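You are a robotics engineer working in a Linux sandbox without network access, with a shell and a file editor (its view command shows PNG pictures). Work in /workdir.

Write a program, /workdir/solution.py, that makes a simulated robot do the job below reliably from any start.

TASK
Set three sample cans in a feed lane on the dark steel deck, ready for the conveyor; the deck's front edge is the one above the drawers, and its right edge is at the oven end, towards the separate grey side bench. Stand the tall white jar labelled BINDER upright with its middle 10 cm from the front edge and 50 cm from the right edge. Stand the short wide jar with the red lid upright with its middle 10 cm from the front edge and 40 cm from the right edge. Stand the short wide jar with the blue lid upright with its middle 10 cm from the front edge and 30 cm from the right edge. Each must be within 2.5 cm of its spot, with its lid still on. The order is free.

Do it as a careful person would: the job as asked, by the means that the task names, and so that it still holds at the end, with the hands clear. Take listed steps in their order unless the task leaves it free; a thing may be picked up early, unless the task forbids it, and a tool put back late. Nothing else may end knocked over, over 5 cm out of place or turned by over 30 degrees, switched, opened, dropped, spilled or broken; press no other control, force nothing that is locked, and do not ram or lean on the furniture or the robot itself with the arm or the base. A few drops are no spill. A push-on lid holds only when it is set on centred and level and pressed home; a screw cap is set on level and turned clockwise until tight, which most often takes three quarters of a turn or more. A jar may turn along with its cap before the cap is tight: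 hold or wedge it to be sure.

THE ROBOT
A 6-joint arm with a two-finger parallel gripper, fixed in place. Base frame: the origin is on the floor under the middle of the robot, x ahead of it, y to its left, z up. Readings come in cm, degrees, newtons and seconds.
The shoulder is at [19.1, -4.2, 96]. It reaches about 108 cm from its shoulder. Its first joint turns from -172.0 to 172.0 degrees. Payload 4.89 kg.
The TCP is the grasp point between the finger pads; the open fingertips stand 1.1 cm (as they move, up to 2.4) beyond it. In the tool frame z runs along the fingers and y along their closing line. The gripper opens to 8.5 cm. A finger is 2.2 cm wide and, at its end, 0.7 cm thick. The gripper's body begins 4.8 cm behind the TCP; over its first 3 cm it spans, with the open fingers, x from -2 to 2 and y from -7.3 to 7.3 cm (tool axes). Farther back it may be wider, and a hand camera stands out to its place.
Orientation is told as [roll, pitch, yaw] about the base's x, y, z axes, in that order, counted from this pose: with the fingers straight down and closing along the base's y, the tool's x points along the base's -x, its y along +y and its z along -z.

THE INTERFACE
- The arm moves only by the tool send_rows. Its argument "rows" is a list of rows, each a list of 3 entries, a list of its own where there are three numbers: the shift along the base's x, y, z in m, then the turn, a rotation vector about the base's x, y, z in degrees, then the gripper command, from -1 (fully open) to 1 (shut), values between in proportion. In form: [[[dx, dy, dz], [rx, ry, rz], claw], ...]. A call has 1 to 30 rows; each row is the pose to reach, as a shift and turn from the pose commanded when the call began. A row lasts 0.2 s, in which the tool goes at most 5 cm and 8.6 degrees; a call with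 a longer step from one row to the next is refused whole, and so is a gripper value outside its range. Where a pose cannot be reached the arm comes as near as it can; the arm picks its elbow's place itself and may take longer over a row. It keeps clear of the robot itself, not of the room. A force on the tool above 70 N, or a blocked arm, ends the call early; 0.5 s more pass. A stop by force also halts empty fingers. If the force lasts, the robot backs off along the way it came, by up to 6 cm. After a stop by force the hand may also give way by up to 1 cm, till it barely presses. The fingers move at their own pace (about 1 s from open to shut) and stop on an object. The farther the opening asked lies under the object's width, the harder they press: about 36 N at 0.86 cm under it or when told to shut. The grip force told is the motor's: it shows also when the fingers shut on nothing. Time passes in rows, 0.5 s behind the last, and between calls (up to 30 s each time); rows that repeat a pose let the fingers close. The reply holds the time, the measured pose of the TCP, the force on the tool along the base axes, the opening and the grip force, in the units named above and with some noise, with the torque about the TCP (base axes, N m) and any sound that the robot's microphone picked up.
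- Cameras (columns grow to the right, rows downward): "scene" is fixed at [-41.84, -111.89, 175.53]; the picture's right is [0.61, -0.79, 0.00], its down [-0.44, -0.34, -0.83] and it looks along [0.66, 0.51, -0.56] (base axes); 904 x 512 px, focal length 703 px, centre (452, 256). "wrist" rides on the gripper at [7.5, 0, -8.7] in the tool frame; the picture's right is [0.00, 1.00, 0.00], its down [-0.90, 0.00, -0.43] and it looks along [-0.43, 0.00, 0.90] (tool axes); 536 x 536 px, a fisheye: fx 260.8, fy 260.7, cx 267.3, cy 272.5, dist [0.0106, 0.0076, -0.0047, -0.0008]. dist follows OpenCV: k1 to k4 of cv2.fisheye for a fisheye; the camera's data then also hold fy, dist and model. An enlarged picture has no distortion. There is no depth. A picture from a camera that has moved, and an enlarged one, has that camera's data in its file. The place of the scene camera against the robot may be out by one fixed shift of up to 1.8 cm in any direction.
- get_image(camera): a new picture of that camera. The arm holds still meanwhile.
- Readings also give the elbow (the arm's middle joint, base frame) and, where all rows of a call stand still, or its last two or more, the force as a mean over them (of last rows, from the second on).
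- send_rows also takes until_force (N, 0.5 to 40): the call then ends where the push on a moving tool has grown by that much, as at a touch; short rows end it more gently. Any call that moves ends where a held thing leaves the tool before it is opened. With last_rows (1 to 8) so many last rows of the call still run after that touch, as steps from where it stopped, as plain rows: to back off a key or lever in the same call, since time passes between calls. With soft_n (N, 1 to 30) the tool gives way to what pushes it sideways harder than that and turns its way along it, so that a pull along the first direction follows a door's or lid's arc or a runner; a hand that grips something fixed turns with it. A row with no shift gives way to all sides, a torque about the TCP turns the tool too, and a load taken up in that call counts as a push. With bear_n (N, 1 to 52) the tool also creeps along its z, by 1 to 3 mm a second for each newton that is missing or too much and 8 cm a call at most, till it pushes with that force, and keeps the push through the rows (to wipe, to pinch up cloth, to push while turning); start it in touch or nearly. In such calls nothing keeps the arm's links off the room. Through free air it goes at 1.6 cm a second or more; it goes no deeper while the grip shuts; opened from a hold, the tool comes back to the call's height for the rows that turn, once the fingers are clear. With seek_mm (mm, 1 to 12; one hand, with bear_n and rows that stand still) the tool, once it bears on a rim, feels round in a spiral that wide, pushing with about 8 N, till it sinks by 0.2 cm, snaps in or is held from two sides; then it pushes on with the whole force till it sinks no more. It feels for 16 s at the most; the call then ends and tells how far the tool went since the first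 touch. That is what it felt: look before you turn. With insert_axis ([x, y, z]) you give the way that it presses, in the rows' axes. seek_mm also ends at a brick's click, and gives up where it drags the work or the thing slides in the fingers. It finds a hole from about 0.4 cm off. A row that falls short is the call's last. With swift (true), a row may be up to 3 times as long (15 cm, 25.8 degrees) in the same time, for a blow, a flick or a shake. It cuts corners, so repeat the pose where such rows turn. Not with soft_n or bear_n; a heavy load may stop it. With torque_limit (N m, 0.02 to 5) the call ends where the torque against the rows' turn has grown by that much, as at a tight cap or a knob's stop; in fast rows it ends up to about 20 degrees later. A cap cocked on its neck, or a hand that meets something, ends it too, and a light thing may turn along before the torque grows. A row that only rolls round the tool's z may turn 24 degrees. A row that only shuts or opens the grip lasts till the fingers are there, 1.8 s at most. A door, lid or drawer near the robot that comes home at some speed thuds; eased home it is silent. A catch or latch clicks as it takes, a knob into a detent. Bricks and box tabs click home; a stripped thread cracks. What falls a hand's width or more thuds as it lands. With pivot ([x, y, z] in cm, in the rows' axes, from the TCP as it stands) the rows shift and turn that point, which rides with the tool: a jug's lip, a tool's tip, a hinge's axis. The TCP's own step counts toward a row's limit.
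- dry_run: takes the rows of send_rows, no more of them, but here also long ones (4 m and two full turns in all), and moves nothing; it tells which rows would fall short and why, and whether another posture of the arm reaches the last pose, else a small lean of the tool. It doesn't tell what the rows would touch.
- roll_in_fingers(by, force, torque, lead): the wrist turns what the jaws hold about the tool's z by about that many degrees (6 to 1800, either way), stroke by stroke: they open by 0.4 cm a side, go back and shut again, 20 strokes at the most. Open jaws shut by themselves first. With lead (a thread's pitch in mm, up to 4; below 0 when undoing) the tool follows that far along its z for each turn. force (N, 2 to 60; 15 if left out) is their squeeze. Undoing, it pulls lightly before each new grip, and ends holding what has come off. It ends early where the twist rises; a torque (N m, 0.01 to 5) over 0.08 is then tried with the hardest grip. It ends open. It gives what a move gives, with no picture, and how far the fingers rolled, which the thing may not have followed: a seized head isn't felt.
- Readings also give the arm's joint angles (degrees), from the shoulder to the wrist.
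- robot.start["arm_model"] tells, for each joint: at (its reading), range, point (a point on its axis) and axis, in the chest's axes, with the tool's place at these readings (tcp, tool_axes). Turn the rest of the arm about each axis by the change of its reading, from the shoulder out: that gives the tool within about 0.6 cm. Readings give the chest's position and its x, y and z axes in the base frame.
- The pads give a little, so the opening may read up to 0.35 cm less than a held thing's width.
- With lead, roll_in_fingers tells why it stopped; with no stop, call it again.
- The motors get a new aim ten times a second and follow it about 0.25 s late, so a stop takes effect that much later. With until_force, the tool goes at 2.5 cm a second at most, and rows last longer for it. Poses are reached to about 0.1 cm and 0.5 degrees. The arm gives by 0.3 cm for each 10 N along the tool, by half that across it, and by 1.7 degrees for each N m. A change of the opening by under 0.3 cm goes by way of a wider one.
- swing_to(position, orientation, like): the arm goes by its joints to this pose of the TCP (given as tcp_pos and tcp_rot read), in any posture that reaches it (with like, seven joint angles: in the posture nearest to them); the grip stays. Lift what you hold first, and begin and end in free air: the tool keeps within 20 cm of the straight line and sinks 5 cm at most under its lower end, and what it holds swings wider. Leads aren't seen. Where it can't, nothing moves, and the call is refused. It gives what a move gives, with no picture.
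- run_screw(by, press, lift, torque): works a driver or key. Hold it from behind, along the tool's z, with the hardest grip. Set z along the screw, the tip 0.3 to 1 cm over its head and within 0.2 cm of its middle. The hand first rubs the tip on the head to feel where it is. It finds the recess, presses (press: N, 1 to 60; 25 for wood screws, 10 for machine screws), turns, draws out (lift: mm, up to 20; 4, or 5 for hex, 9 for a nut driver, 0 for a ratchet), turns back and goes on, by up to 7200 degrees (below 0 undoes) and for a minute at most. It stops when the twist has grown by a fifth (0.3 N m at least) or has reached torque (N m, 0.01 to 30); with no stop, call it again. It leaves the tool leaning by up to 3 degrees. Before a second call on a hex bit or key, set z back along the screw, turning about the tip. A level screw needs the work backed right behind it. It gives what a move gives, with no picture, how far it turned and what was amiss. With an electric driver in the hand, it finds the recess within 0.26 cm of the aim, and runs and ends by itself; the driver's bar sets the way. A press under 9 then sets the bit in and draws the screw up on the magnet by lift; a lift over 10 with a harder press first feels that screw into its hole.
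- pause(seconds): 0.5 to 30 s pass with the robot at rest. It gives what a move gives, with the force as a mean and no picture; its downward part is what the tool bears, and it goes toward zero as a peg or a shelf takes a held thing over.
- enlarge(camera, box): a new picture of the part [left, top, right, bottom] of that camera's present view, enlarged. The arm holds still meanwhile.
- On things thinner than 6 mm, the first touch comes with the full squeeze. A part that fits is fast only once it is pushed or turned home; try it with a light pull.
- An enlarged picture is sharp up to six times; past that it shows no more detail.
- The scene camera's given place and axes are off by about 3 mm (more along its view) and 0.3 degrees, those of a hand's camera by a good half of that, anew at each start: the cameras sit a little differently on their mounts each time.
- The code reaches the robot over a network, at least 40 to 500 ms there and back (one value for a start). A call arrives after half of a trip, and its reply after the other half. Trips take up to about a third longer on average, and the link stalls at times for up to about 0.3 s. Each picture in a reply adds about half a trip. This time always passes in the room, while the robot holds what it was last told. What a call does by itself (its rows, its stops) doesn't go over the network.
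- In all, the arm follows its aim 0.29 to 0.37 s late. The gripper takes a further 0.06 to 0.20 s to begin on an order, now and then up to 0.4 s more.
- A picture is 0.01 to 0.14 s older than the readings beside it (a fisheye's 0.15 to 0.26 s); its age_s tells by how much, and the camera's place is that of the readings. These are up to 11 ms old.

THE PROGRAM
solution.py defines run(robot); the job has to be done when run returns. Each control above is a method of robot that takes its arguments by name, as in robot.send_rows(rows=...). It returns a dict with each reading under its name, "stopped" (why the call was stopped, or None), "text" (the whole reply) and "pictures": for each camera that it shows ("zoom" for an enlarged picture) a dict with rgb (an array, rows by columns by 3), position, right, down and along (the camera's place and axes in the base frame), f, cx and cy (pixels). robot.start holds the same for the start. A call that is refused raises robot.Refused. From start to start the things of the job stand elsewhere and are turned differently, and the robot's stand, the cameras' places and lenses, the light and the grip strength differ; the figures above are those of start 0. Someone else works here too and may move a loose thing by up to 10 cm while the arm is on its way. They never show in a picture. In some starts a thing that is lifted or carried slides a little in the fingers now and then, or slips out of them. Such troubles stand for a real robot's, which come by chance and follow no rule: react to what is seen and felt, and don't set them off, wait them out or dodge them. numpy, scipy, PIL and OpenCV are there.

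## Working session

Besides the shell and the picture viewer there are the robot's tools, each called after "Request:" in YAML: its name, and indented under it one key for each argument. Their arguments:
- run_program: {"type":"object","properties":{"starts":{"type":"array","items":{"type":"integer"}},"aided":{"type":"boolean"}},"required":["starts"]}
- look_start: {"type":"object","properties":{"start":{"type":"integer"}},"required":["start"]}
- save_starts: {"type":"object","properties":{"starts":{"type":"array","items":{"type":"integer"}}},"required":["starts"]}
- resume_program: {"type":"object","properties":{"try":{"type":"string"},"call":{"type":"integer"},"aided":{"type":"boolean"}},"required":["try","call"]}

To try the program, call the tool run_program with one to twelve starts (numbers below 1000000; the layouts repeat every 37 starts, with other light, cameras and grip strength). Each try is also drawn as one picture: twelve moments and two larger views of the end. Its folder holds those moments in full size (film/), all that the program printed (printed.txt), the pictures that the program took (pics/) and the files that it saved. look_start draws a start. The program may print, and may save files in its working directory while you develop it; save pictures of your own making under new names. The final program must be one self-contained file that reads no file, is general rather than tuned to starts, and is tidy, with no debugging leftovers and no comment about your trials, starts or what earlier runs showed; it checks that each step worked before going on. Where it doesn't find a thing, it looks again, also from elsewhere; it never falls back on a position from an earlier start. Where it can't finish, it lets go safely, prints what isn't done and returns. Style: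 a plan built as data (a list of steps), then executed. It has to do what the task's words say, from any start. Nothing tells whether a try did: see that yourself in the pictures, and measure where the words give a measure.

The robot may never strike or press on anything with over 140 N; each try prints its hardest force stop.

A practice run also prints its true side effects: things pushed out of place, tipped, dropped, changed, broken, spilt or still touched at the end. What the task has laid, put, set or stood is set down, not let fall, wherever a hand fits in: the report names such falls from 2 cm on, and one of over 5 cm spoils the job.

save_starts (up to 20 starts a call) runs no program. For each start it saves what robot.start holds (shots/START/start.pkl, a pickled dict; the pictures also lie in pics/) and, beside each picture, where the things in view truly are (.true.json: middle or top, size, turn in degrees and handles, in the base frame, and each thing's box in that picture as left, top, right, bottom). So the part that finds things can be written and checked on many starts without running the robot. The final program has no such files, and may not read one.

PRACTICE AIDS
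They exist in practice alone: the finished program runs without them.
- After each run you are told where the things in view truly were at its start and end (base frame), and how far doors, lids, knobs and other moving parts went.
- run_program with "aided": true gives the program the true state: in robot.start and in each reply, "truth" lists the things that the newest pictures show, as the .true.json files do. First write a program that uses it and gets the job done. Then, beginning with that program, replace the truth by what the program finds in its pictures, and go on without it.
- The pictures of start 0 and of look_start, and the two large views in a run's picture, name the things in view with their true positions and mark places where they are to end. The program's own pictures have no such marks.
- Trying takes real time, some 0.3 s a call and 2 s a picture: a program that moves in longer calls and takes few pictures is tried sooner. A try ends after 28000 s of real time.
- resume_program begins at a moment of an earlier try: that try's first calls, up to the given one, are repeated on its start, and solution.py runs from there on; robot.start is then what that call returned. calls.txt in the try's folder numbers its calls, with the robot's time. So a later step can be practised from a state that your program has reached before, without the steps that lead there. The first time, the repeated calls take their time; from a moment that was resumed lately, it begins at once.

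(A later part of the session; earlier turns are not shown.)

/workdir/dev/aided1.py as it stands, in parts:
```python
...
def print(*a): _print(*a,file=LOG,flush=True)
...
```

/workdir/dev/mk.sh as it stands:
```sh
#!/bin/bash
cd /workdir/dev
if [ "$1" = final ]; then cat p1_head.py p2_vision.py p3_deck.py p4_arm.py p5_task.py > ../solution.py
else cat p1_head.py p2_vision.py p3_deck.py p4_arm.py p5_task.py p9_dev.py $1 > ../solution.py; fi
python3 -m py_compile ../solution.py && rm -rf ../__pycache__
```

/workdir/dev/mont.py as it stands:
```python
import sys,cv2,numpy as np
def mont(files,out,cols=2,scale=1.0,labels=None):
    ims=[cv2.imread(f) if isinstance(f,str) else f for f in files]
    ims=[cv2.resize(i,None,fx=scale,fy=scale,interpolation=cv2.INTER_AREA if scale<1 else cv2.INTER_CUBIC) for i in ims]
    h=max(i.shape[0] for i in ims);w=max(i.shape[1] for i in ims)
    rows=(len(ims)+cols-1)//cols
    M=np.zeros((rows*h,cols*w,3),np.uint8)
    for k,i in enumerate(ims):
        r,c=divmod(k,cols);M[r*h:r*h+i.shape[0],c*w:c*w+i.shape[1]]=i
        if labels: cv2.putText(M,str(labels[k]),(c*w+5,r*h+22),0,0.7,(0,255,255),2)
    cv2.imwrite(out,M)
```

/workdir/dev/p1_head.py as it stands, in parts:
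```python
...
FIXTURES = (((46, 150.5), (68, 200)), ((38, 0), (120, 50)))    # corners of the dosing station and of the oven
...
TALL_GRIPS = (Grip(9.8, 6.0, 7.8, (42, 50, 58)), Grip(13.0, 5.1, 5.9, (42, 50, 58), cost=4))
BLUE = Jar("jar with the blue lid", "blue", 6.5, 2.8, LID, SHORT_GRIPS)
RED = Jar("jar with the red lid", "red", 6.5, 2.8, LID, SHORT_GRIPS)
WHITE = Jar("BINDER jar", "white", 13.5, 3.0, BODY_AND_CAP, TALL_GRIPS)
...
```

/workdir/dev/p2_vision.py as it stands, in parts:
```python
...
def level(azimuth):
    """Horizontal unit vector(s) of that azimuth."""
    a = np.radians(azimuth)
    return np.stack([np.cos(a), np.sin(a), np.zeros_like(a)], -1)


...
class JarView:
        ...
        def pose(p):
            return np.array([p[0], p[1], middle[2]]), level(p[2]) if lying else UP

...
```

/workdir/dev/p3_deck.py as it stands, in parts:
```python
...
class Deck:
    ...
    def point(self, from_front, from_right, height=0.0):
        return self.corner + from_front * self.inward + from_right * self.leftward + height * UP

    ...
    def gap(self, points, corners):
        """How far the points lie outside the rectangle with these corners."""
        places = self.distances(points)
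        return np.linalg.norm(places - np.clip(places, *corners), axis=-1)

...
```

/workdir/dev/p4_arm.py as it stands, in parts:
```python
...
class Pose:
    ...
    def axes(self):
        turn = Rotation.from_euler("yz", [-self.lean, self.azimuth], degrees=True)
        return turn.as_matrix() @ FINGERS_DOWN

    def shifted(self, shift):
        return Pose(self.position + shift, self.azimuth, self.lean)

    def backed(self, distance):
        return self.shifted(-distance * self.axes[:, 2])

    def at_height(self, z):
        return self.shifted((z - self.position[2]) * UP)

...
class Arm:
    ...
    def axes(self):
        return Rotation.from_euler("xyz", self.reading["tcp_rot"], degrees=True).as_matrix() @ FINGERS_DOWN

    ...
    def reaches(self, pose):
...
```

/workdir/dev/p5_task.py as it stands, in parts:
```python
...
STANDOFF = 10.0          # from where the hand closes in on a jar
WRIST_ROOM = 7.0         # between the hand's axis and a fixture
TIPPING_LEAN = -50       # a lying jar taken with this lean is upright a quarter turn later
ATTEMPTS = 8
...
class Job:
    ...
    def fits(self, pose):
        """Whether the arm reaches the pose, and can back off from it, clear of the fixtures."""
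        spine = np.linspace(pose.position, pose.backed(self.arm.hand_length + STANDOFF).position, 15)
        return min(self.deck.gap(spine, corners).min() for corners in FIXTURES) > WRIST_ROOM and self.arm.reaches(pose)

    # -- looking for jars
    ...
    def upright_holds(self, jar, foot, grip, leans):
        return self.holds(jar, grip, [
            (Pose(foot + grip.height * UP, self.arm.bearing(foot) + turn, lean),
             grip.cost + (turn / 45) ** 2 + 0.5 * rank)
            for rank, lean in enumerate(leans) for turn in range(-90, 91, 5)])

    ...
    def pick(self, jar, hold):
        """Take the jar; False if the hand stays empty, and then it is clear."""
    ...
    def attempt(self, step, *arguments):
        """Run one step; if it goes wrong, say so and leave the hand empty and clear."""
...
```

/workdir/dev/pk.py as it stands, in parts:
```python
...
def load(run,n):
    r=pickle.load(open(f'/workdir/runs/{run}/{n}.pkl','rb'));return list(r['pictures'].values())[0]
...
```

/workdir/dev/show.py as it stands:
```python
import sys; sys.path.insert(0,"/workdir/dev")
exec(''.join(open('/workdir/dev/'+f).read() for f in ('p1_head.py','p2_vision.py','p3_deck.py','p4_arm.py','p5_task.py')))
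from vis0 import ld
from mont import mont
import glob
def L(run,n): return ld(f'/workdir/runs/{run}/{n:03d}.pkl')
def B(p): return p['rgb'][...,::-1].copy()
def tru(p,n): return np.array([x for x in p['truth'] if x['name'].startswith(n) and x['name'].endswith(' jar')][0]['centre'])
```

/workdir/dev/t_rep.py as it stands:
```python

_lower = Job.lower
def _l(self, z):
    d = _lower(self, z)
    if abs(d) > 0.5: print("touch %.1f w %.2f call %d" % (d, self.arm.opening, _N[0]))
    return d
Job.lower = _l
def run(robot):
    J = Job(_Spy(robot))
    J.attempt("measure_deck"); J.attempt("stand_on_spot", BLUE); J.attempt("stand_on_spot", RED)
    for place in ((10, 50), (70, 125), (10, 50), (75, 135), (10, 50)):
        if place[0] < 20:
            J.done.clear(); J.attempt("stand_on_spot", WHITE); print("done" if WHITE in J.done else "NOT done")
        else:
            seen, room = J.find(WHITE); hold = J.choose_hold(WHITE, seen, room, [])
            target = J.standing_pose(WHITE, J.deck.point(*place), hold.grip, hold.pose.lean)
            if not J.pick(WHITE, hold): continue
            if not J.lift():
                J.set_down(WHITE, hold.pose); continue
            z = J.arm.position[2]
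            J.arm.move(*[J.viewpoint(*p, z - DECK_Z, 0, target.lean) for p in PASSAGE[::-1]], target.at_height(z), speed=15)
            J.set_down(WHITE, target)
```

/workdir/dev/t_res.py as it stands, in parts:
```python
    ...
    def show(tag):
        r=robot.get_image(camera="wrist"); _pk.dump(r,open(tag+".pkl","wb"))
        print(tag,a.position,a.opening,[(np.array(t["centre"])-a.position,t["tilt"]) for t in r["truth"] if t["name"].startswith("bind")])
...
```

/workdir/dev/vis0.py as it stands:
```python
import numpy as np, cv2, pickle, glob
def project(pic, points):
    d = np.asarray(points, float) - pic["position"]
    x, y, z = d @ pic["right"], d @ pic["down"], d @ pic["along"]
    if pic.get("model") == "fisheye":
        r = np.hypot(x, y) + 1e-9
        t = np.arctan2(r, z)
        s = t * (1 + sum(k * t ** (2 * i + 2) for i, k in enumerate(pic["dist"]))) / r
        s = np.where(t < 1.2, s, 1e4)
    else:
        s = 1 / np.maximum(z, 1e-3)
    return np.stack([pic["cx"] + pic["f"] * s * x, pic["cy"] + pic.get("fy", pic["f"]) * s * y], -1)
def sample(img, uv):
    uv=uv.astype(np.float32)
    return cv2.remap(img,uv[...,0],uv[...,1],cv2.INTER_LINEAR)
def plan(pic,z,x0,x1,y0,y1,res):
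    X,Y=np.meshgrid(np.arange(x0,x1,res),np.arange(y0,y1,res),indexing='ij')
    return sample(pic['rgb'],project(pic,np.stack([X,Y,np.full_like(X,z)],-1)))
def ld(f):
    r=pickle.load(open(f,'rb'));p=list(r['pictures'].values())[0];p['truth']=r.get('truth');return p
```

Request:
run_program:
  starts: [510024,510025,510026,510027,510028,510029,510030,510031,510032,510033,510034,510035]

```text
start 510024: the program ran to its end; ended at 178 s after 74 calls; force stops 0; side effects: none; picture: runs/030_start510024/film.png
truly, at the start (base frame, cm): binder jar middle [92.9, 32.1, 86.6], turned 120.0 degrees; front deck strip top [34.0, -30.0, 80.0], turned -90.0 degrees; iron ore jar middle [51.5, -27.4, 83.1], turned -90.0 degrees; limestone jar middle [51.5, -35.9, 83.1], turned -90.0 degrees; vial cap middle [50.1, -5.6, 86.5], turned -90.0 degrees; vial cap middle [50.1, -9.8, 86.5], turned -90.0 degrees; vial cap middle [50.1, -14.0, 86.5], turned -90.0 degrees; emergency stop button middle [61.0, 3.0, 87.4], slid to 0.0 (shut 0.0, open 0.8); rear mixer button middle [52.9, 2.6, 85.6], slid to -0.0 (shut 0.0, open 0.4); vial cap middle [50.1, -18.2, 86.5], turned -90.0 degrees; blank vial middle [54.3, -5.6, 83.5], turned -90.0 degrees; blank vial middle [54.3, -9.8, 83.5], turned -90.0 degrees; small vial rack middle [52.2, -11.9, 82.1], turned -90.0 degrees; front mixer button middle [52.9, 7.4, 85.6], slid to -0.0 (shut 0.0, open 0.4); rejected sample vial middle [50.1, -18.2, 83.5], turned -90.0 degrees; steel sample cup middle [65.0, -7.4, 82.0], turned -90.0 degrees
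truly, at the end (base frame, cm): binder jar middle [30.9, -62.7, 86.6], turned 17.0 degrees; front deck strip top [34.0, -30.0, 80.0], turned -90.0 degrees; iron ore jar middle [30.9, -72.8, 83.1], turned -130.0 degrees; limestone jar middle [30.8, -82.8, 83.1], turned -125.0 degrees; jar cap middle [30.9, -62.7, 92.6], turned 17.0 degrees; jar lid middle [30.9, -72.8, 85.9], turned -130.0 degrees; jar lid middle [30.8, -82.8, 85.9], turned -125.0 degrees; sponge middle [53.0, -53.4, 81.6]; sample spoon middle [55.0, -44.9, 80.7], turned 0.0 degrees; oven door middle [63.6, -77.1, 114.4], turned to 0.0 degrees (shut 0.0, open 110.0)
truly, parts that move: emergency stop button slides from 0 (shut) to 8 (open) mm: 0 at the start, 0 to 0 on the way, 0 at the end; rear mixer button slides from 0 (shut) to 4 (open) mm: -0 at the start, -0 to -0 on the way, -0 at the end; front mixer button slides from 0 (shut) to 4 (open) mm: -0 at the start, -0 to -0 on the way, -0 at the end; bench scale tare button slides from 0 (shut) to 2 (open) mm: -0 at the start, -0 to -0 on the way, -0 at the end; oven door turns from 0 (shut) to 110 (open) degrees: 0 at the start, 0 to 0 on the way, 0 at the end; oven temperature dial turns from 0 (shut) to 270 (open) degrees: 0 at the start, 0 to 0 on the way, 0 at the end; oven switch turns from 0 (shut) to 60 (open) degrees: 0 at the start, 0 to 0 on the way, 0 at the end; cup drawer slides from 0 (shut) to 400 (open) mm: 0 at the start, 0 to 0 on the way, 0 at the end
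stand_on_spot: the BINDER jar is out of reach
The jar with the blue lid stands on its spot.
The jar with the red lid stands on its spot.
The BINDER jar stands on its spot.

start 510025: the program ran to its end; ended at 159 s after 65 calls; force stops 0; side effects: none; picture: runs/030_start510025/film.png
truly, at the start (base frame, cm): binder jar middle [99.6, 20.6, 86.6], turned -51.0 degrees; front deck strip top [34.0, -30.0, 80.0], turned -90.0 degrees; iron ore jar middle [51.5, -26.9, 83.1], turned -90.0 degrees; limestone jar middle [51.5, -35.4, 83.1], turned -90.0 degrees; jar lid middle [51.5, -26.9, 85.9], turned -90.0 degrees; vial cap middle [50.1, -17.7, 86.5], turned -90.0 degrees; jar lid middle [51.5, -35.4, 85.9], turned -90.0 degrees; vial cap middle [50.1, -13.5, 86.5], turned -90.0 degrees; rejected sample vial middle [50.1, -17.7, 83.5], turned -90.0 degrees; vial cap middle [50.1, -9.3, 86.5], turned -90.0 degrees; dosed sample vial middle [50.1, -13.5, 83.5], turned -90.0 degrees; small vial rack middle [52.2, -11.4, 82.1], turned -90.0 degrees; sample vial middle [50.1, -9.3, 83.5], turned -90.0 degrees; bench scale tare button middle [61.9, -28.4, 81.9], slid to -0.0 (shut 0.0, open 0.2); vial cap middle [50.1, -5.1, 86.5], turned -90.0 degrees; blank vial middle [54.3, -9.3, 83.5], turned -90.0 degrees
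truly, at the end (base frame, cm): binder jar middle [31.0, -63.0, 86.6], turned -131.0 degrees; front deck strip top [34.0, -30.0, 80.0], turned -90.0 degrees; iron ore jar middle [31.0, -73.0, 83.1], turned -130.0 degrees; limestone jar middle [31.0, -82.7, 83.1], turned -125.0 degrees; jar cap middle [31.0, -63.0, 92.6], turned -131.0 degrees; jar lid middle [31.0, -73.0, 85.9], turned -130.0 degrees; jar lid middle [31.0, -82.7, 85.9], turned -125.0 degrees; sponge middle [53.0, -52.9, 81.6]; oven door middle [63.6, -77.1, 114.4], turned to 0.0 degrees (shut 0.0, open 110.0); sample spoon middle [55.0, -44.4, 80.7], turned 0.0 degrees
truly, parts that move: bench scale tare button slides from 0 (shut) to 2 (open) mm: -0 at the start, -0 to -0 on the way, -0 at the end; oven door turns from 0 (shut) to 110 (open) degrees: 0 at the start, 0 to 0 on the way, 0 at the end; oven temperature dial turns from 0 (shut) to 270 (open) degrees: 0 at the start, 0 to 0 on the way, 0 at the end; oven switch turns from 0 (shut) to 60 (open) degrees: 0 at the start, 0 to 0 on the way, 0 at the end; cup drawer slides from 0 (shut) to 400 (open) mm: 0 at the start, 0 to 0 on the way, 0 at the end; emergency stop button slides from 0 (shut) to 8 (open) mm: 0 at the start, 0 to 0 on the way, 0 at the end; main switch turns from 0 (shut) to 90 (open) degrees: 90 at the start, 90 to 90 on the way, 90 at the end; rear mixer cup turns from 0 (shut) to 360 (open) degrees: 0 at the start, 0 to 0 on the way, 0 at the end
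The jar with the blue lid stands on its spot.
The jar with the red lid stands on its spot.
The BINDER jar stands on its spot.

start 510026: the program ran to its end; ended at 147 s after 65 calls; force stops 0; side effects: none; picture: runs/030_start510026/film.png
truly, at the start (base frame, cm): binder jar middle [108.9, 10.5, 86.6], turned 167.0 degrees; front deck strip top [34.0, -30.0, 80.0], turned -90.0 degrees; iron ore jar middle [51.5, -27.0, 83.1], turned -90.0 degrees; limestone jar middle [51.5, -35.5, 83.1], turned -90.0 degrees
truly, at the end (base frame, cm): binder jar middle [31.0, -62.9, 86.6], turned 83.0 degrees; front deck strip top [34.0, -30.0, 80.0], turned -90.0 degrees; iron ore jar middle [30.7, -73.0, 83.1], turned -130.0 degrees; limestone jar middle [30.7, -83.0, 83.1], turned -125.0 degrees; jar cap middle [31.0, -62.9, 92.6], turned 83.0 degrees; jar lid middle [30.7, -73.0, 85.9], turned -130.0 degrees; jar lid middle [30.7, -83.0, 85.9], turned -125.0 degrees; sponge middle [53.0, -53.0, 81.6]; oven door middle [63.6, -77.1, 114.4], turned to 0.0 degrees (shut 0.0, open 110.0); sample spoon middle [55.0, -44.5, 80.7], turned 0.0 degrees
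truly, parts that move: bench scale tare button slides from 0 (shut) to 2 (open) mm: -0 at the start, -0 to -0 on the way, -0 at the end; oven door turns from 0 (shut) to 110 (open) degrees: 0 at the start, 0 to 0 on the way, 0 at the end; oven temperature dial turns from 0 (shut) to 270 (open) degrees: 0 at the start, 0 to 0 on the way, 0 at the end; oven switch turns from 0 (shut) to 60 (open) degrees: 0 at the start, 0 to 0 on the way, 0 at the end; cup drawer slides from 0 (shut) to 400 (open) mm: 0 at the start, 0 to 0 on the way, 0 at the end; flux cupboard door turns from 0 (shut) to 110 (open) degrees: 0 at the start, 0 to 0 on the way, 0 at the end; emergency stop button slides from 0 (shut) to 8 (open) mm: 0 at the start, 0 to 0 on the way, 0 at the end; grams dial turns from 0 (shut) to 100 (open) degrees: 0 at the start, 0 to 0 on the way, 0 at the end
The jar with the blue lid stands on its spot.
The jar with the red lid stands on its spot.
The BINDER jar stands on its spot.

start 510027: the program ran to its end; ended at 146 s after 65 calls; force stops 0; side effects: none; picture: runs/030_start510027/film.png
truly, at the start (base frame, cm): binder jar middle [105.3, 22.4, 86.6], turned -27.0 degrees; front deck strip top [34.0, -30.0, 80.0], turned -90.0 degrees; iron ore jar middle [51.5, -25.7, 83.1], turned -90.0 degrees; limestone jar middle [51.5, -34.2, 83.1], turned -90.0 degrees; emergency stop button middle [61.0, 3.0, 87.4], slid to 0.0 (shut 0.0, open 0.8); vial cap middle [50.1, -3.9, 86.5], turned -90.0 degrees; vial cap middle [50.1, -8.1, 86.5], turned -90.0 degrees; rear mixer button middle [52.9, 2.6, 85.6], slid to -0.0 (shut 0.0, open 0.4); vial cap middle [50.1, -12.3, 86.5], turned -90.0 degrees; blank vial middle [54.3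, -3.9, 83.5], turned -90.0 degrees; blank vial middle [54.3, -8.1, 83.5], turned -90.0 degrees; front mixer button middle [52.9, 7.4, 85.6], slid to -0.0 (shut 0.0, open 0.4); steel sample cup middle [65.0, -5.7, 82.0], turned -90.0 degrees; vial cap middle [50.1, -16.5, 86.5], turned -90.0 degrees; small vial rack middle [52.2, -10.2, 82.1], turned -90.0 degrees; dosed sample vial middle [50.1, -12.3, 83.5], turned -90.0 degrees
truly, at the end (base frame, cm): binder jar middle [31.0, -62.8, 86.6], turned -108.0 degrees; front deck strip top [34.0, -30.0, 80.0], turned -90.0 degrees; iron ore jar middle [31.0, -72.9, 83.1], turned -132.0 degrees; limestone jar middle [31.0, -82.8, 83.1], turned -126.0 degrees; jar cap middle [31.0, -62.8, 92.6], turned -108.0 degrees; jar lid middle [31.0, -72.9, 85.9], turned -132.0 degrees; jar lid middle [31.0, -82.8, 85.9], turned -126.0 degrees; sponge middle [53.0, -51.7, 81.6]; oven door middle [63.6, -77.1, 114.4], turned to 0.0 degrees (shut 0.0, open 110.0); sample spoon middle [55.0, -43.2, 80.7], turned 0.0 degrees
truly, parts that move: emergency stop button slides from 0 (shut) to 8 (open) mm: 0 at the start, 0 to 0 on the way, 0 at the end; rear mixer button slides from 0 (shut) to 4 (open) mm: -0 at the start, -0 to -0 on the way, -0 at the end; front mixer button slides from 0 (shut) to 4 (open) mm: -0 at the start, -0 to -0 on the way, -0 at the end; bench scale tare button slides from 0 (shut) to 2 (open) mm: -0 at the start, -0 to -0 on the way, -0 at the end; oven door turns from 0 (shut) to 110 (open) degrees: 0 at the start, 0 to 0 on the way, 0 at the end; oven temperature dial turns from 0 (shut) to 270 (open) degrees: 0 at the start, 0 to 0 on the way, 0 at the end; oven switch turns from 0 (shut) to 60 (open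) degrees: 0 at the start, 0 to 0 on the way, 0 at the end; cup drawer slides from 0 (shut) to 400 (open) mm: 0 at the start, 0 to 0 on the way, 0 at the end
The jar with the blue lid stands on its spot.
The jar with the red lid stands on its spot.
The BINDER jar stands on its spot.

start 510028: the program ran to its end; ended at 147 s after 65 calls; force stops 0; side effects: none; picture: runs/030_start510028/film.png
truly, at the start (base frame, cm): binder jar middle [90.3, 2.7, 86.6], turned -173.0 degrees; front deck strip top [34.0, -30.0, 80.0], turned -90.0 degrees; iron ore jar middle [51.5, -25.7, 83.1], turned -90.0 degrees; limestone jar middle [51.5, -34.2, 83.1], turned -90.0 degrees; jar lid middle [51.5, -25.7, 85.9], turned -90.0 degrees; vial cap middle [50.1, -16.5, 86.5], turned -90.0 degrees; jar lid middle [51.5, -34.2, 85.9], turned -90.0 degrees; vial cap middle [50.1, -12.3, 86.5], turned -90.0 degrees; rejected sample vial middle [50.1, -16.5, 83.5], turned -90.0 degrees; vial cap middle [50.1, -8.1, 86.5], turned -90.0 degrees; dosed sample vial middle [50.1, -12.3, 83.5], turned -90.0 degrees; sample vial middle [50.1, -8.1, 83.5], turned -90.0 degrees; vial cap middle [50.1, -3.9, 86.5], turned -90.0 degrees; small vial rack middle [52.2, -10.2, 82.1], turned -90.0 degrees; blank vial middle [54.3, -8.1, 83.5], turned -90.0 degrees; bench scale tare button middle [61.9, -27.2, 81.9], slid to -0.0 (shut 0.0, open 0.2)
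truly, at the end (base frame, cm): binder jar middle [30.9, -62.6, 86.6], turned 112.0 degrees; front deck strip top [34.0, -30.0, 80.0], turned -90.0 degrees; iron ore jar middle [30.7, -72.4, 83.1], turned -132.0 degrees; limestone jar middle [30.7, -82.5, 83.1], turned -126.0 degrees; jar cap middle [30.9, -62.6, 92.6], turned 112.0 degrees; jar lid middle [30.7, -72.4, 85.9], turned -132.0 degrees; jar lid middle [30.7, -82.5, 85.9], turned -126.0 degrees; sponge middle [53.0, -51.7, 81.6]; oven door middle [63.6, -77.1, 114.4], turned to 0.0 degrees (shut 0.0, open 110.0); sample spoon middle [55.0, -43.2, 80.7], turned 0.0 degrees
truly, parts that move: bench scale tare button slides from 0 (shut) to 2 (open) mm: -0 at the start, -0 to -0 on the way, -0 at the end; oven door turns from 0 (shut) to 110 (open) degrees: 0 at the start, 0 to 0 on the way, 0 at the end; oven temperature dial turns from 0 (shut) to 270 (open) degrees: 0 at the start, 0 to 0 on the way, 0 at the end; oven switch turns from 0 (shut) to 60 (open) degrees: 0 at the start, 0 to 0 on the way, 0 at the end; cup drawer slides from 0 (shut) to 400 (open) mm: 0 at the start, 0 to 0 on the way, 0 at the end; emergency stop button slides from 0 (shut) to 8 (open) mm: 0 at the start, 0 to 0 on the way, 0 at the end; grams dial turns from 0 (shut) to 100 (open) degrees: 0 at the start, 0 to 0 on the way, 0 at the end; rear mixer button slides from 0 (shut) to 4 (open) mm: -0 at the start, -0 to -0 on the way, -0 at the end
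The jar with the blue lid stands on its spot.
The jar with the red lid stands on its spot.
The BINDER jar stands on its spot.

start 510029: the program ran to its end; ended at 153 s after 65 calls; force stops 0; side effects: none; picture: runs/030_start510029/film.png
truly, at the start (base frame, cm): binder jar middle [101.5, 29.5, 86.6], turned 169.0 degrees; front deck strip top [34.0, -25.0, 80.0], turned -90.0 degrees; iron ore jar middle [51.5, -28.3, 83.1], turned -90.0 degrees; limestone jar middle [51.5, -36.8, 83.1], turned -90.0 degrees; vial cap middle [50.1, -6.5, 86.5], turned -90.0 degrees; emergency stop button middle [61.0, 8.0, 87.4], slid to 0.0 (shut 0.0, open 0.8); vial cap middle [50.1, -10.7, 86.5], turned -90.0 degrees; rear mixer button middle [52.9, 7.6, 85.6], slid to -0.0 (shut 0.0, open 0.4); blank vial middle [54.3, -6.5, 83.5], turned -90.0 degrees; vial cap middle [50.1, -14.9, 86.5], turned -90.0 degrees; blank vial middle [54.3, -10.7, 83.5], turned -90.0 degrees; front mixer button middle [52.9, 12.4, 85.6], slid to -0.0 (shut 0.0, open 0.4); sample vial middle [50.1, -10.7, 83.5], turned -90.0 degrees; vial cap middle [50.1, -19.1, 86.5], turned -90.0 degrees; small vial rack middle [52.2, -12.8, 82.1], turned -90.0 degrees; dosed sample vial middle [50.1, -14.9, 83.5], turned -90.0 degrees
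truly, at the end (base frame, cm): binder jar middle [31.1, -57.6, 86.6], turned 79.0 degrees; front deck strip top [34.0, -25.0, 80.0], turned -90.0 degrees; iron ore jar middle [30.8, -67.2, 83.1], turned -128.0 degrees; limestone jar middle [31.0, -77.3, 83.1], turned -123.0 degrees; jar cap middle [31.1, -57.6, 92.6], turned 79.0 degrees; jar lid middle [30.8, -67.2, 85.9], turned -128.0 degrees; jar lid middle [31.0, -77.3, 85.9], turned -123.0 degrees; sponge middle [53.0, -54.3, 81.6]; sample spoon middle [55.0, -45.8, 80.7], turned 0.0 degrees; oven door middle [63.6, -72.1, 114.4], turned to 0.0 degrees (shut 0.0, open 110.0)
truly, parts that move: emergency stop button slides from 0 (shut) to 8 (open) mm: 0 at the start, 0 to 0 on the way, 0 at the end; rear mixer button slides from 0 (shut) to 4 (open) mm: -0 at the start, -0 to -0 on the way, -0 at the end; front mixer button slides from 0 (shut) to 4 (open) mm: -0 at the start, -0 to -0 on the way, -0 at the end; bench scale tare button slides from 0 (shut) to 2 (open) mm: -0 at the start, -0 to -0 on the way, -0 at the end; oven door turns from 0 (shut) to 110 (open) degrees: 0 at the start, 0 to 0 on the way, 0 at the end; oven temperature dial turns from 0 (shut) to 270 (open) degrees: 0 at the start, 0 to 0 on the way, 0 at the end; oven switch turns from 0 (shut) to 60 (open) degrees: 0 at the start, 0 to 0 on the way, 0 at the end; cup drawer slides from 0 (shut) to 400 (open) mm: 0 at the start, 0 to 0 on the way, 0 at the end
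The jar with the blue lid stands on its spot.
The jar with the red lid stands on its spot.
The BINDER jar stands on its spot.

start 510030: the program ran to its end; ended at 163 s after 65 calls; force stops 0; side effects: none; picture: runs/030_start510030/film.png
truly, at the start (base frame, cm): binder jar middle [89.9, 9.0, 86.6], turned 81.0 degrees; front deck strip top [34.0, -30.0, 80.0], turned -90.0 degrees; iron ore jar middle [51.5, -30.7, 83.1], turned -90.0 degrees; limestone jar middle [51.5, -39.2, 83.1], turned -90.0 degrees; emergency stop button middle [61.0, 3.0, 87.4], slid to 0.0 (shut 0.0, open 0.8); vial cap middle [50.1, -8.9, 86.5], turned -90.0 degrees; vial cap middle [50.1, -13.1, 86.5], turned -90.0 degrees; rear mixer button middle [52.9, 2.6, 85.6], slid to -0.0 (shut 0.0, open 0.4); blank vial middle [54.3, -8.9, 83.5], turned -90.0 degrees; blank vial middle [54.3, -13.1, 83.5], turned -90.0 degrees; vial cap middle [50.1, -17.3, 86.5], turned -90.0 degrees; steel sample cup middle [65.0, -10.7, 82.0], turned -90.0 degrees; front mixer button middle [52.9, 7.4, 85.6], slid to -0.0 (shut 0.0, open 0.4); sample vial middle [50.1, -13.1, 83.5], turned -90.0 degrees; small vial rack middle [52.2, -15.2, 82.1], turned -90.0 degrees; vial cap middle [50.1, -21.5, 86.5], turned -90.0 degrees
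truly, at the end (base frame, cm): binder jar middle [31.1, -62.8, 86.6], turned -24.0 degrees; front deck strip top [34.0, -30.0, 80.0], turned -90.0 degrees; iron ore jar middle [30.9, -72.9, 83.1], turned -128.0 degrees; limestone jar middle [30.9, -83.0, 83.1], turned -123.0 degrees; jar cap middle [31.1, -62.8, 92.6], turned -24.0 degrees; jar lid middle [30.9, -72.9, 85.9], turned -128.0 degrees; jar lid middle [30.9, -83.0, 85.9], turned -123.0 degrees; sponge middle [53.0, -56.7, 81.6]; sample spoon middle [55.0, -48.2, 80.7], turned 0.0 degrees; oven door middle [63.6, -77.1, 114.4], turned to 0.0 degrees (shut 0.0, open 110.0)
truly, parts that move: emergency stop button slides from 0 (shut) to 8 (open) mm: 0 at the start, 0 to 0 on the way, 0 at the end; rear mixer button slides from 0 (shut) to 4 (open) mm: -0 at the start, -0 to -0 on the way, -0 at the end; front mixer button slides from 0 (shut) to 4 (open) mm: -0 at the start, -0 to -0 on the way, -0 at the end; bench scale tare button slides from 0 (shut) to 2 (open) mm: -0 at the start, -0 to -0 on the way, -0 at the end; oven door turns from 0 (shut) to 110 (open) degrees: 0 at the start, 0 to 0 on the way, 0 at the end; oven temperature dial turns from 0 (shut) to 270 (open) degrees: 0 at the start, 0 to 0 on the way, 0 at the end; oven switch turns from 0 (shut) to 60 (open) degrees: 0 at the start, 0 to 0 on the way, 0 at the end; cup drawer slides from 0 (shut) to 400 (open) mm: 0 at the start, 0 to 0 on the way, 0 at the end
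The jar with the blue lid stands on its spot.
The jar with the red lid stands on its spot.
The BINDER jar stands on its spot.

start 510031: the program ran to its end; ended at 153 s after 65 calls; force stops 0; side effects: none; picture: runs/030_start510031/film.png
truly, at the start (base frame, cm): binder jar middle [107.9, 19.5, 86.6], turned -98.0 degrees; front deck strip top [39.0, -30.0, 80.0], turned -90.0 degrees; iron ore jar middle [56.5, -33.6, 83.1], turned -90.0 degrees; limestone jar middle [56.5, -42.1, 83.1], turned -90.0 degrees
truly, at the end (base frame, cm): binder jar middle [36.0, -62.8, 86.6], turned -172.0 degrees; front deck strip top [39.0, -30.0, 80.0], turned -90.0 degrees; iron ore jar middle [35.9, -72.7, 83.1], turned -123.0 degrees; limestone jar middle [35.9, -82.6, 83.1], turned -121.0 degrees; jar cap middle [36.0, -62.8, 92.6], turned -172.0 degrees; jar lid middle [35.9, -72.7, 85.9], turned -123.0 degrees; jar lid middle [35.9, -82.6, 85.9], turned -121.0 degrees; sponge middle [58.0, -59.6, 81.6]; sample spoon middle [60.0, -51.1, 80.7], turned 0.0 degrees; oven door middle [68.6, -77.1, 114.4], turned to 0.0 degrees (shut 0.0, open 110.0)
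truly, parts that move: oven door turns from 0 (shut) to 110 (open) degrees: 0 at the start, 0 to 0 on the way, 0 at the end; oven temperature dial turns from 0 (shut) to 270 (open) degrees: 0 at the start, 0 to 0 on the way, 0 at the end; oven switch turns from 0 (shut) to 60 (open) degrees: 0 at the start, 0 to 0 on the way, 0 at the end; bench scale tare button slides from 0 (shut) to 2 (open) mm: -0 at the start, -0 to -0 on the way, -0 at the end; flux cupboard door turns from 0 (shut) to 110 (open) degrees: 0 at the start, 0 to 0 on the way, 0 at the end; cup drawer slides from 0 (shut) to 400 (open) mm: 0 at the start, 0 to 0 on the way, 0 at the end; emergency stop button slides from 0 (shut) to 8 (open) mm: 0 at the start, 0 to 0 on the way, 0 at the end; rear mixer button slides from 0 (shut) to 4 (open) mm: -0 at the start, -0 to -0 on the way, -0 at the end
The jar with the blue lid stands on its spot.
The jar with the red lid stands on its spot.
The BINDER jar stands on its spot.

start 510032: the program ran to its end; ended at 145 s after 65 calls; force stops 0; side effects: none; picture: runs/030_start510032/film.png
truly, at the start (base frame, cm): binder jar middle [104.5, -9.7, 86.6], turned 104.0 degrees; front deck strip top [34.0, -35.0, 80.0], turned -90.0 degrees; iron ore jar middle [51.5, -38.5, 83.1], turned -90.0 degrees; limestone jar middle [51.5, -47.0, 83.1], turned -90.0 degrees; emergency stop button middle [61.0, -2.0, 87.4], slid to 0.0 (shut 0.0, open 0.8); rear mixer button middle [52.9, -2.4, 85.6], slid to -0.0 (shut 0.0, open 0.4); front mixer button middle [52.9, 2.4, 85.6], slid to -0.0 (shut 0.0, open 0.4); vial cap middle [50.1, -16.7, 86.5], turned -90.0 degrees; dose button middle [52.9, 7.2, 85.6], slid to -0.0 (shut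 0.0, open 0.4); vial cap middle [50.1, -20.9, 86.5], turned -90.0 degrees; blank vial middle [54.3, -16.7, 83.5], turned -90.0 degrees; sample vial middle [50.1, -16.7, 83.5], turned -90.0 degrees; grams dial middle [52.9, 12.8, 86.0], turned to 0.0 degrees (shut 0.0, open 100.0); vial cap middle [50.1, -25.1, 86.5], turned -90.0 degrees; blank vial middle [54.3, -20.9, 83.5], turned -90.0 degrees; sample vial middle [50.1, -20.9, 83.5], turned -90.0 degrees
truly, at the end (base frame, cm): binder jar middle [30.8, -67.6, 86.6], turned 3.0 degrees; front deck strip top [34.0, -35.0, 80.0], turned -90.0 degrees; iron ore jar middle [30.8, -77.5, 83.1], turned -122.0 degrees; limestone jar middle [30.8, -87.5, 83.1], turned -118.0 degrees; jar cap middle [30.8, -67.6, 92.6], turned 3.0 degrees; jar lid middle [30.8, -77.5, 85.9], turned -122.0 degrees; jar lid middle [30.8, -87.5, 85.9], turned -118.0 degrees; sponge middle [53.0, -64.5, 81.6]; sample spoon middle [55.0, -56.0, 80.7], turned 0.0 degrees; oven door middle [63.6, -82.1, 114.4], turned to 0.0 degrees (shut 0.0, open 110.0)
truly, parts that move: emergency stop button slides from 0 (shut) to 8 (open) mm: 0 at the start, 0 to 0 on the way, 0 at the end; rear mixer button slides from 0 (shut) to 4 (open) mm: -0 at the start, -0 to -0 on the way, -0 at the end; front mixer button slides from 0 (shut) to 4 (open) mm: -0 at the start, -0 to -0 on the way, -0 at the end; dose button slides from 0 (shut) to 4 (open) mm: -0 at the start, -0 to -0 on the way, -0 at the end; grams dial turns from 0 (shut) to 100 (open) degrees: 0 at the start, 0 to 0 on the way, 0 at the end; oven door turns from 0 (shut) to 110 (open) degrees: 0 at the start, 0 to 0 on the way, 0 at the end; oven temperature dial turns from 0 (shut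) to 270 (open) degrees: 0 at the start, 0 to 0 on the way, 0 at the end; oven switch turns from 0 (shut) to 60 (open) degrees: 0 at the start, 0 to 0 on the way, 0 at the end
The jar with the blue lid stands on its spot.
The jar with the red lid stands on its spot.
The BINDER jar stands on its spot.

start 510033: the program ran to its end; ended at 165 s after 65 calls; force stops 0; side effects: none; picture: runs/030_start510033/film.png
truly, at the start (base frame, cm): binder jar middle [107.9, 18.0, 86.6], turned 165.0 degrees; front deck strip top [39.0, -35.0, 80.0], turned -90.0 degrees; iron ore jar middle [56.5, -30.8, 83.1], turned -90.0 degrees; limestone jar middle [56.5, -39.3, 83.1], turned -90.0 degrees; vial cap middle [55.1, -21.6, 86.5], turned -90.0 degrees; vial cap middle [55.1, -17.4, 86.5], turned -90.0 degrees; vial cap middle [55.1, -13.2, 86.5], turned -90.0 degrees; vial cap middle [55.1, -9.0, 86.5], turned -90.0 degrees; jar lid middle [56.5, -30.8, 85.9], turned -90.0 degrees; rejected sample vial middle [55.1, -21.6, 83.5], turned -90.0 degrees; dosed sample vial middle [55.1, -17.4, 83.5], turned -90.0 degrees; sample vial middle [55.1, -13.2, 83.5], turned -90.0 degrees; sample vial middle [55.1, -9.0, 83.5], turned -90.0 degrees; small vial rack middle [57.2, -15.3, 82.1], turned -90.0 degrees; blank vial middle [59.3, -13.2, 83.5], turned -90.0 degrees; jar lid middle [56.5, -39.3, 85.9], turned -90.0 degrees
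truly, at the end (base frame, cm): binder jar middle [35.9, -68.3, 86.6], turned 78.0 degrees; front deck strip top [39.0, -35.0, 80.0], turned -90.0 degrees; iron ore jar middle [35.7, -77.6, 83.1], turned -127.0 degrees; limestone jar middle [35.5, -87.7, 83.1], turned -123.0 degrees; jar cap middle [35.9, -68.3, 92.6], turned 78.0 degrees; jar lid middle [35.7, -77.6, 85.9], turned -127.0 degrees; jar lid middle [35.5, -87.7, 85.9], turned -123.0 degrees; sponge middle [58.0, -56.8, 81.6]; oven door middle [68.6, -82.1, 114.4], turned to 0.0 degrees (shut 0.0, open 110.0); sample spoon middle [60.0, -48.3, 80.7], turned 0.0 degrees
truly, parts that move: oven door turns from 0 (shut) to 110 (open) degrees: 0 at the start, 0 to 0 on the way, 0 at the end; oven temperature dial turns from 0 (shut) to 270 (open) degrees: 0 at the start, 0 to 0 on the way, 0 at the end; oven switch turns from 0 (shut) to 60 (open) degrees: 0 at the start, 0 to 0 on the way, 0 at the end; bench scale tare button slides from 0 (shut) to 2 (open) mm: -0 at the start, -0 to -0 on the way, -0 at the end; cup drawer slides from 0 (shut) to 400 (open) mm: 0 at the start, 0 to 0 on the way, 0 at the end; flux cupboard door turns from 0 (shut) to 110 (open) degrees: 0 at the start, 0 to 0 on the way, 0 at the end; emergency stop button slides from 0 (shut) to 8 (open) mm: 0 at the start, 0 to 0 on the way, 0 at the end; front mixer button slides from 0 (shut) to 4 (open) mm: -0 at the start, -0 to -0 on the way, -0 at the end
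The jar with the blue lid stands on its spot.
The jar with the red lid stands on its spot.
The BINDER jar stands on its spot.

start 510034: the program ran to its end; ended at 141 s after 65 calls; force stops 0; side effects: none; picture: runs/030_start510034/film.png
truly, at the start (base frame, cm): binder jar middle [93.5, 27.2, 86.6], turned 30.0 degrees; front deck strip top [34.0, -30.0, 80.0], turned -90.0 degrees; iron ore jar middle [51.5, -26.3, 83.1], turned -90.0 degrees; limestone jar middle [51.5, -34.8, 83.1], turned -90.0 degrees; jar lid middle [51.5, -34.8, 85.9], turned -90.0 degrees; sponge middle [53.0, -52.3, 81.6]; jar lid middle [51.5, -26.3, 85.9], turned -90.0 degrees; sample spoon middle [55.0, -43.8, 80.7], turned 0.0 degrees
truly, at the end (base frame, cm): binder jar middle [30.9, -62.9, 86.6], turned -57.0 degrees; front deck strip top [34.0, -30.0, 80.0], turned -90.0 degrees; iron ore jar middle [30.8, -72.7, 83.1], turned -131.0 degrees; limestone jar middle [30.8, -82.7, 83.1], turned -126.0 degrees; jar cap middle [30.9, -62.9, 92.6], turned -57.0 degrees; jar lid middle [30.8, -72.7, 85.9], turned -131.0 degrees; jar lid middle [30.8, -82.7, 85.9], turned -126.0 degrees; sponge middle [53.0, -52.3, 81.6]; oven door middle [63.6, -77.1, 114.4], turned to 0.0 degrees (shut 0.0, open 110.0); sample spoon middle [55.0, -43.8, 80.7], turned 0.0 degrees
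truly, parts that move: bench scale tare button slides from 0 (shut) to 2 (open) mm: -0 at the start, -0 to -0 on the way, -0 at the end; oven door turns from 0 (shut) to 110 (open) degrees: 0 at the start, 0 to 0 on the way, 0 at the end; oven temperature dial turns from 0 (shut) to 270 (open) degrees: 0 at the start, 0 to 0 on the way, 0 at the end; oven switch turns from 0 (shut) to 60 (open) degrees: 0 at the start, 0 to 0 on the way, 0 at the end; cup drawer slides from 0 (shut) to 400 (open) mm: 0 at the start, 0 to 0 on the way, 0 at the end; flux cupboard door turns from 0 (shut) to 110 (open) degrees: 0 at the start, 0 to 0 on the way, 0 at the end; emergency stop button slides from 0 (shut) to 8 (open) mm: 0 at the start, 0 to 0 on the way, 0 at the end; grams dial turns from 0 (shut) to 100 (open) degrees: 0 at the start, 0 to 0 on the way, 0 at the end
The jar with the blue lid stands on its spot.
The jar with the red lid stands on its spot.
The BINDER jar stands on its spot.

start 510035: the program ran to its end; ended at 158 s after 65 calls; force stops 0; side effects: none; picture: runs/030_start510035/film.png
truly, at the start (base frame, cm): binder jar middle [104.1, 37.6, 86.6], turned -123.0 degrees; front deck strip top [34.0, -30.0, 80.0], turned -90.0 degrees; iron ore jar middle [51.5, -29.0, 83.1], turned -90.0 degrees; limestone jar middle [51.5, -37.5, 83.1], turned -90.0 degrees; jar lid middle [51.5, -37.5, 85.9], turned -90.0 degrees; jar lid middle [51.5, -29.0, 85.9], turned -90.0 degrees; vial cap middle [50.1, -19.8, 86.5], turned -90.0 degrees; vial cap middle [50.1, -15.6, 86.5], turned -90.0 degrees; rejected sample vial middle [50.1, -19.8, 83.5], turned -90.0 degrees; vial cap middle [50.1, -11.4, 86.5], turned -90.0 degrees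; dosed sample vial middle [50.1, -15.6, 83.5], turned -90.0 degrees; sample vial middle [50.1, -11.4, 83.5], turned -90.0 degrees; vial cap middle [50.1, -7.2, 86.5], turned -90.0 degrees; small vial rack middle [52.2, -13.5, 82.1], turned -90.0 degrees; sponge middle [53.0, -55.0, 81.6]; sample spoon middle [55.0, -46.5, 80.7], turned 0.0 degrees
truly, at the end (base frame, cm): binder jar middle [31.1, -62.8, 86.6], turned 145.0 degrees; front deck strip top [34.0, -30.0, 80.0], turned -90.0 degrees; iron ore jar middle [31.1, -72.7, 83.1], turned -119.0 degrees; limestone jar middle [31.1, -82.7, 83.1], turned -123.0 degrees; jar cap middle [31.1, -62.8, 92.6], turned 145.0 degrees; jar lid middle [31.1, -72.7, 85.9], turned -119.0 degrees; jar lid middle [31.1, -82.7, 85.9], turned -123.0 degrees; sponge middle [53.0, -55.0, 81.6]; sample spoon middle [55.0, -46.5, 80.7], turned 0.0 degrees; oven door middle [63.6, -77.1, 114.4], turned to 0.0 degrees (shut 0.0, open 110.0)
truly, parts that move: bench scale tare button slides from 0 (shut) to 2 (open) mm: -0 at the start, -0 to -0 on the way, -0 at the end; oven door turns from 0 (shut) to 110 (open) degrees: 0 at the start, 0 to 0 on the way, 0 at the end; oven temperature dial turns from 0 (shut) to 270 (open) degrees: 0 at the start, 0 to 0 on the way, 0 at the end; oven switch turns from 0 (shut) to 60 (open) degrees: 0 at the start, 0 to 0 on the way, 0 at the end; cup drawer slides from 0 (shut) to 400 (open) mm: 0 at the start, 0 to 0 on the way, 0 at the end; flux cupboard door turns from 0 (shut) to 110 (open) degrees: 0 at the start, 0 to 0 on the way, 0 at the end; emergency stop button slides from 0 (shut) to 8 (open) mm: 0 at the start, 0 to 0 on the way, 0 at the end; extraction switch turns from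 0 (shut) to 60 (open) degrees: 60 at the start, 60 to 60 on the way, 60 at the end
The jar with the blue lid stands on its spot.
The jar with the red lid stands on its spot.
The BINDER jar stands on its spot.
```

```bash
cd /workdir; cat > dev/t_reach.py <<'E'
import sys,pickle,json
exec(open('/workdir/dev/show.py').read())
class R: pass
rob=R(); rob.start=pickle.load(open('/workdir/shots/0/start.pkl','rb'))
J=Job(rob)
for (x0,y0) in ((21,-113),(21,-108)):
    J.deck=Deck(np.array([x0,y0,80.]),level(0.))
    print('corner',x0,y0,'v 139..159')
    for u in range(60,86,3):
        print(u,' '.join('%3d'%len(J.upright_holds(WHITE,J.deck.point(u,v),TALL_GRIPS[0],(42,50,58))) for v in range(139,160,2)))
E
python3 dev/t_reach.py; ls runs/030_start510024/pics | grep png | tr '\n' ' '; python3 - <<'E'
import glob,json,sys,os
sys.path.insert(0,'dev')
from mont import mont
fs=[f for f in sorted(glob.glob('runs/030_start510024/pics/*_wrist.png')) if json.load(open(f[:-4]+'.json'))['position'][0]>60]
for f in fs: print(os.path.basename(f),json.load(open(f[:-4]+'.json'))['position'])
mont([fs[0],fs[1],fs[-2]],'/tmp/m24.png',cols=3,scale=0.9)
E
```

```text
corner 21 -113 v 139..159
60  78  75  69   0   0   0   0   0   0   0   0
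63  75  72  69   0   0   0   0   0   0   0   0
66  75  72  68   0   0   0   0   0   0   0   0
69  69  66  63   0   0   0   0   0   0   0   0
72  66  60  60   0   0   0   0   0   0   0   0
75  61  57  53  46  29  14   0   0   0   0   0
78  55  52  48  44  33  26  18  10   5   1   0
81  50  46  42  37  29  20  16   8   3   0   0
84  40  38  32  28  21  11   7   2   0   0   0
corner 21 -108 v 139..159
60  78  75  72   0   0   0   0   0   0   0   0
63  78  75  72   0   0   0   0   0   0   0   0
66  74  69  66   0   0   0   0   0   0   0   0
69  69  66  62   0   0   0   0   0   0   0   0
72  64  62  57   0   0   0   0   0   0   0   0
75  60  57  53  42  29   9   0   0   0   0   0
78  53  50  48  39  32  21  12   5   1   0   0
81  47  43  41  32  26  16   8   3   0   0   0
84  37  30  24  18  12   5   1   0   0   0   0
000_scene.png 000_wrist.png 002_wrist.png 005_wrist.png 006_zoom.png 008_wrist.png 009_zoom.png 012_wrist.png 014_wrist.png 018_wrist.png 020_wrist.png 033_wrist.png 035_wrist.png 038_wrist.png 041_wrist.png 044_wrist.png 057_wrist.png 060_wrist.png 062_wrist.png 067_wrist.png 070_wrist.png 073_wrist.png 076_wrist.png 079_wrist.png 082_wrist.png 095_wrist.png 097_wrist.png 060_wrist.png [65.75, 7.74, 115.83]
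062_wrist.png [80.84, 25.35, 111.59]
076_wrist.png [80.76, 25.14, 111.71]
079_wrist.png [78.24, 21.84, 98.77]
082_wrist.png [80.63, 23.45, 95.79]
```

View /tmp/m24.png

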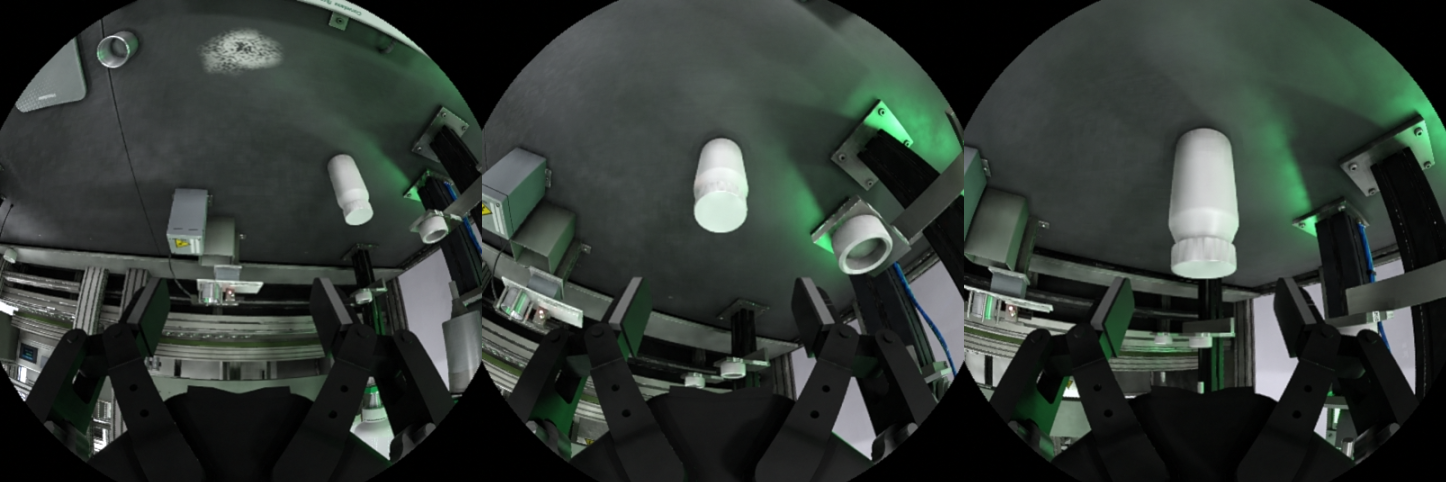

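```bash
cd /workdir; python3 - <<'E'
p='dev/p5_task.py'; s=open(p).read()
def rep(old,new):
    global s
    assert s.count(old)==1,old
    s=s.replace(old,new)
rep('''WRIST_ROOM = 7.0         # between the hand's axis and a fixture
''','''HAND_ROOM = (4.0, 7.0)   # between the hand's axis and a fixture: at the fingertips, and from their roots back
''')
rep('''        spine = np.linspace(pose.position, pose.backed(self.arm.hand_length + STANDOFF).position, 15)
        return min(self.deck.gap(spine, corners).min() for corners in FIXTURES) > WRIST_ROOM and self.arm.reaches(pose)
''','''        back = np.linspace(0, self.arm.hand_length + STANDOFF, 15)
        spine, room = pose.position - np.outer(back, pose.axes[:, 2]), np.interp(back, (0, 4.8), HAND_ROOM)
        return all(np.all(self.deck.gap(spine, corners) > room) for corners in FIXTURES) and self.arm.reaches(pose)
''')
open(p,'w').write(s)
s=open('dev/t_rep.py').read()
s=s.replace('; J.attempt("stand_on_spot", BLUE); J.attempt("stand_on_spot", RED)','').replace("((10, 50), (70, 125), (10, 50), (75, 135), (10, 50))","((10, 50), (71, 146.5), (10, 50), (73.5, 149), (10, 50), (65, 145.5), (10, 50))")
s=s.replace("            if not J.pick(WHITE, hold): continue\n","            print('to', place, 'az %.0f lean %d' % (target.azimuth, target.lean))\n            if not J.pick(WHITE, hold): continue\n")
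s=s.replace("target.at_height(z), speed=15)","target.at_height(z).shifted(-8 * level(50)), target.at_height(z), speed=15)")
open('dev/t_near.py','w').write(s)
E
python3 dev/t_reach.py | head -10; dev/mk.sh t_near.py
```

```text
corner 21 -113 v 139..159
60  78  75  69  55   0   0   0   0   0   0   0
63  75  72  69  54   0   0   0   0   0   0   0
66  75  72  68  52   0   0   0   0   0   0   0
69  69  66  63  47   0   0   0   0   0   0   0
72  66  60  60  43  22   0   0   0   0   0   0
75  61  57  53  46  29  16   4   0   0   0   0
78  55  52  48  44  33  26  18  10   5   1   0
81  50  46  42  37  29  20  16   8   3   0   0
84  40  38  32  28  21  11   7   2   0   0   0
```

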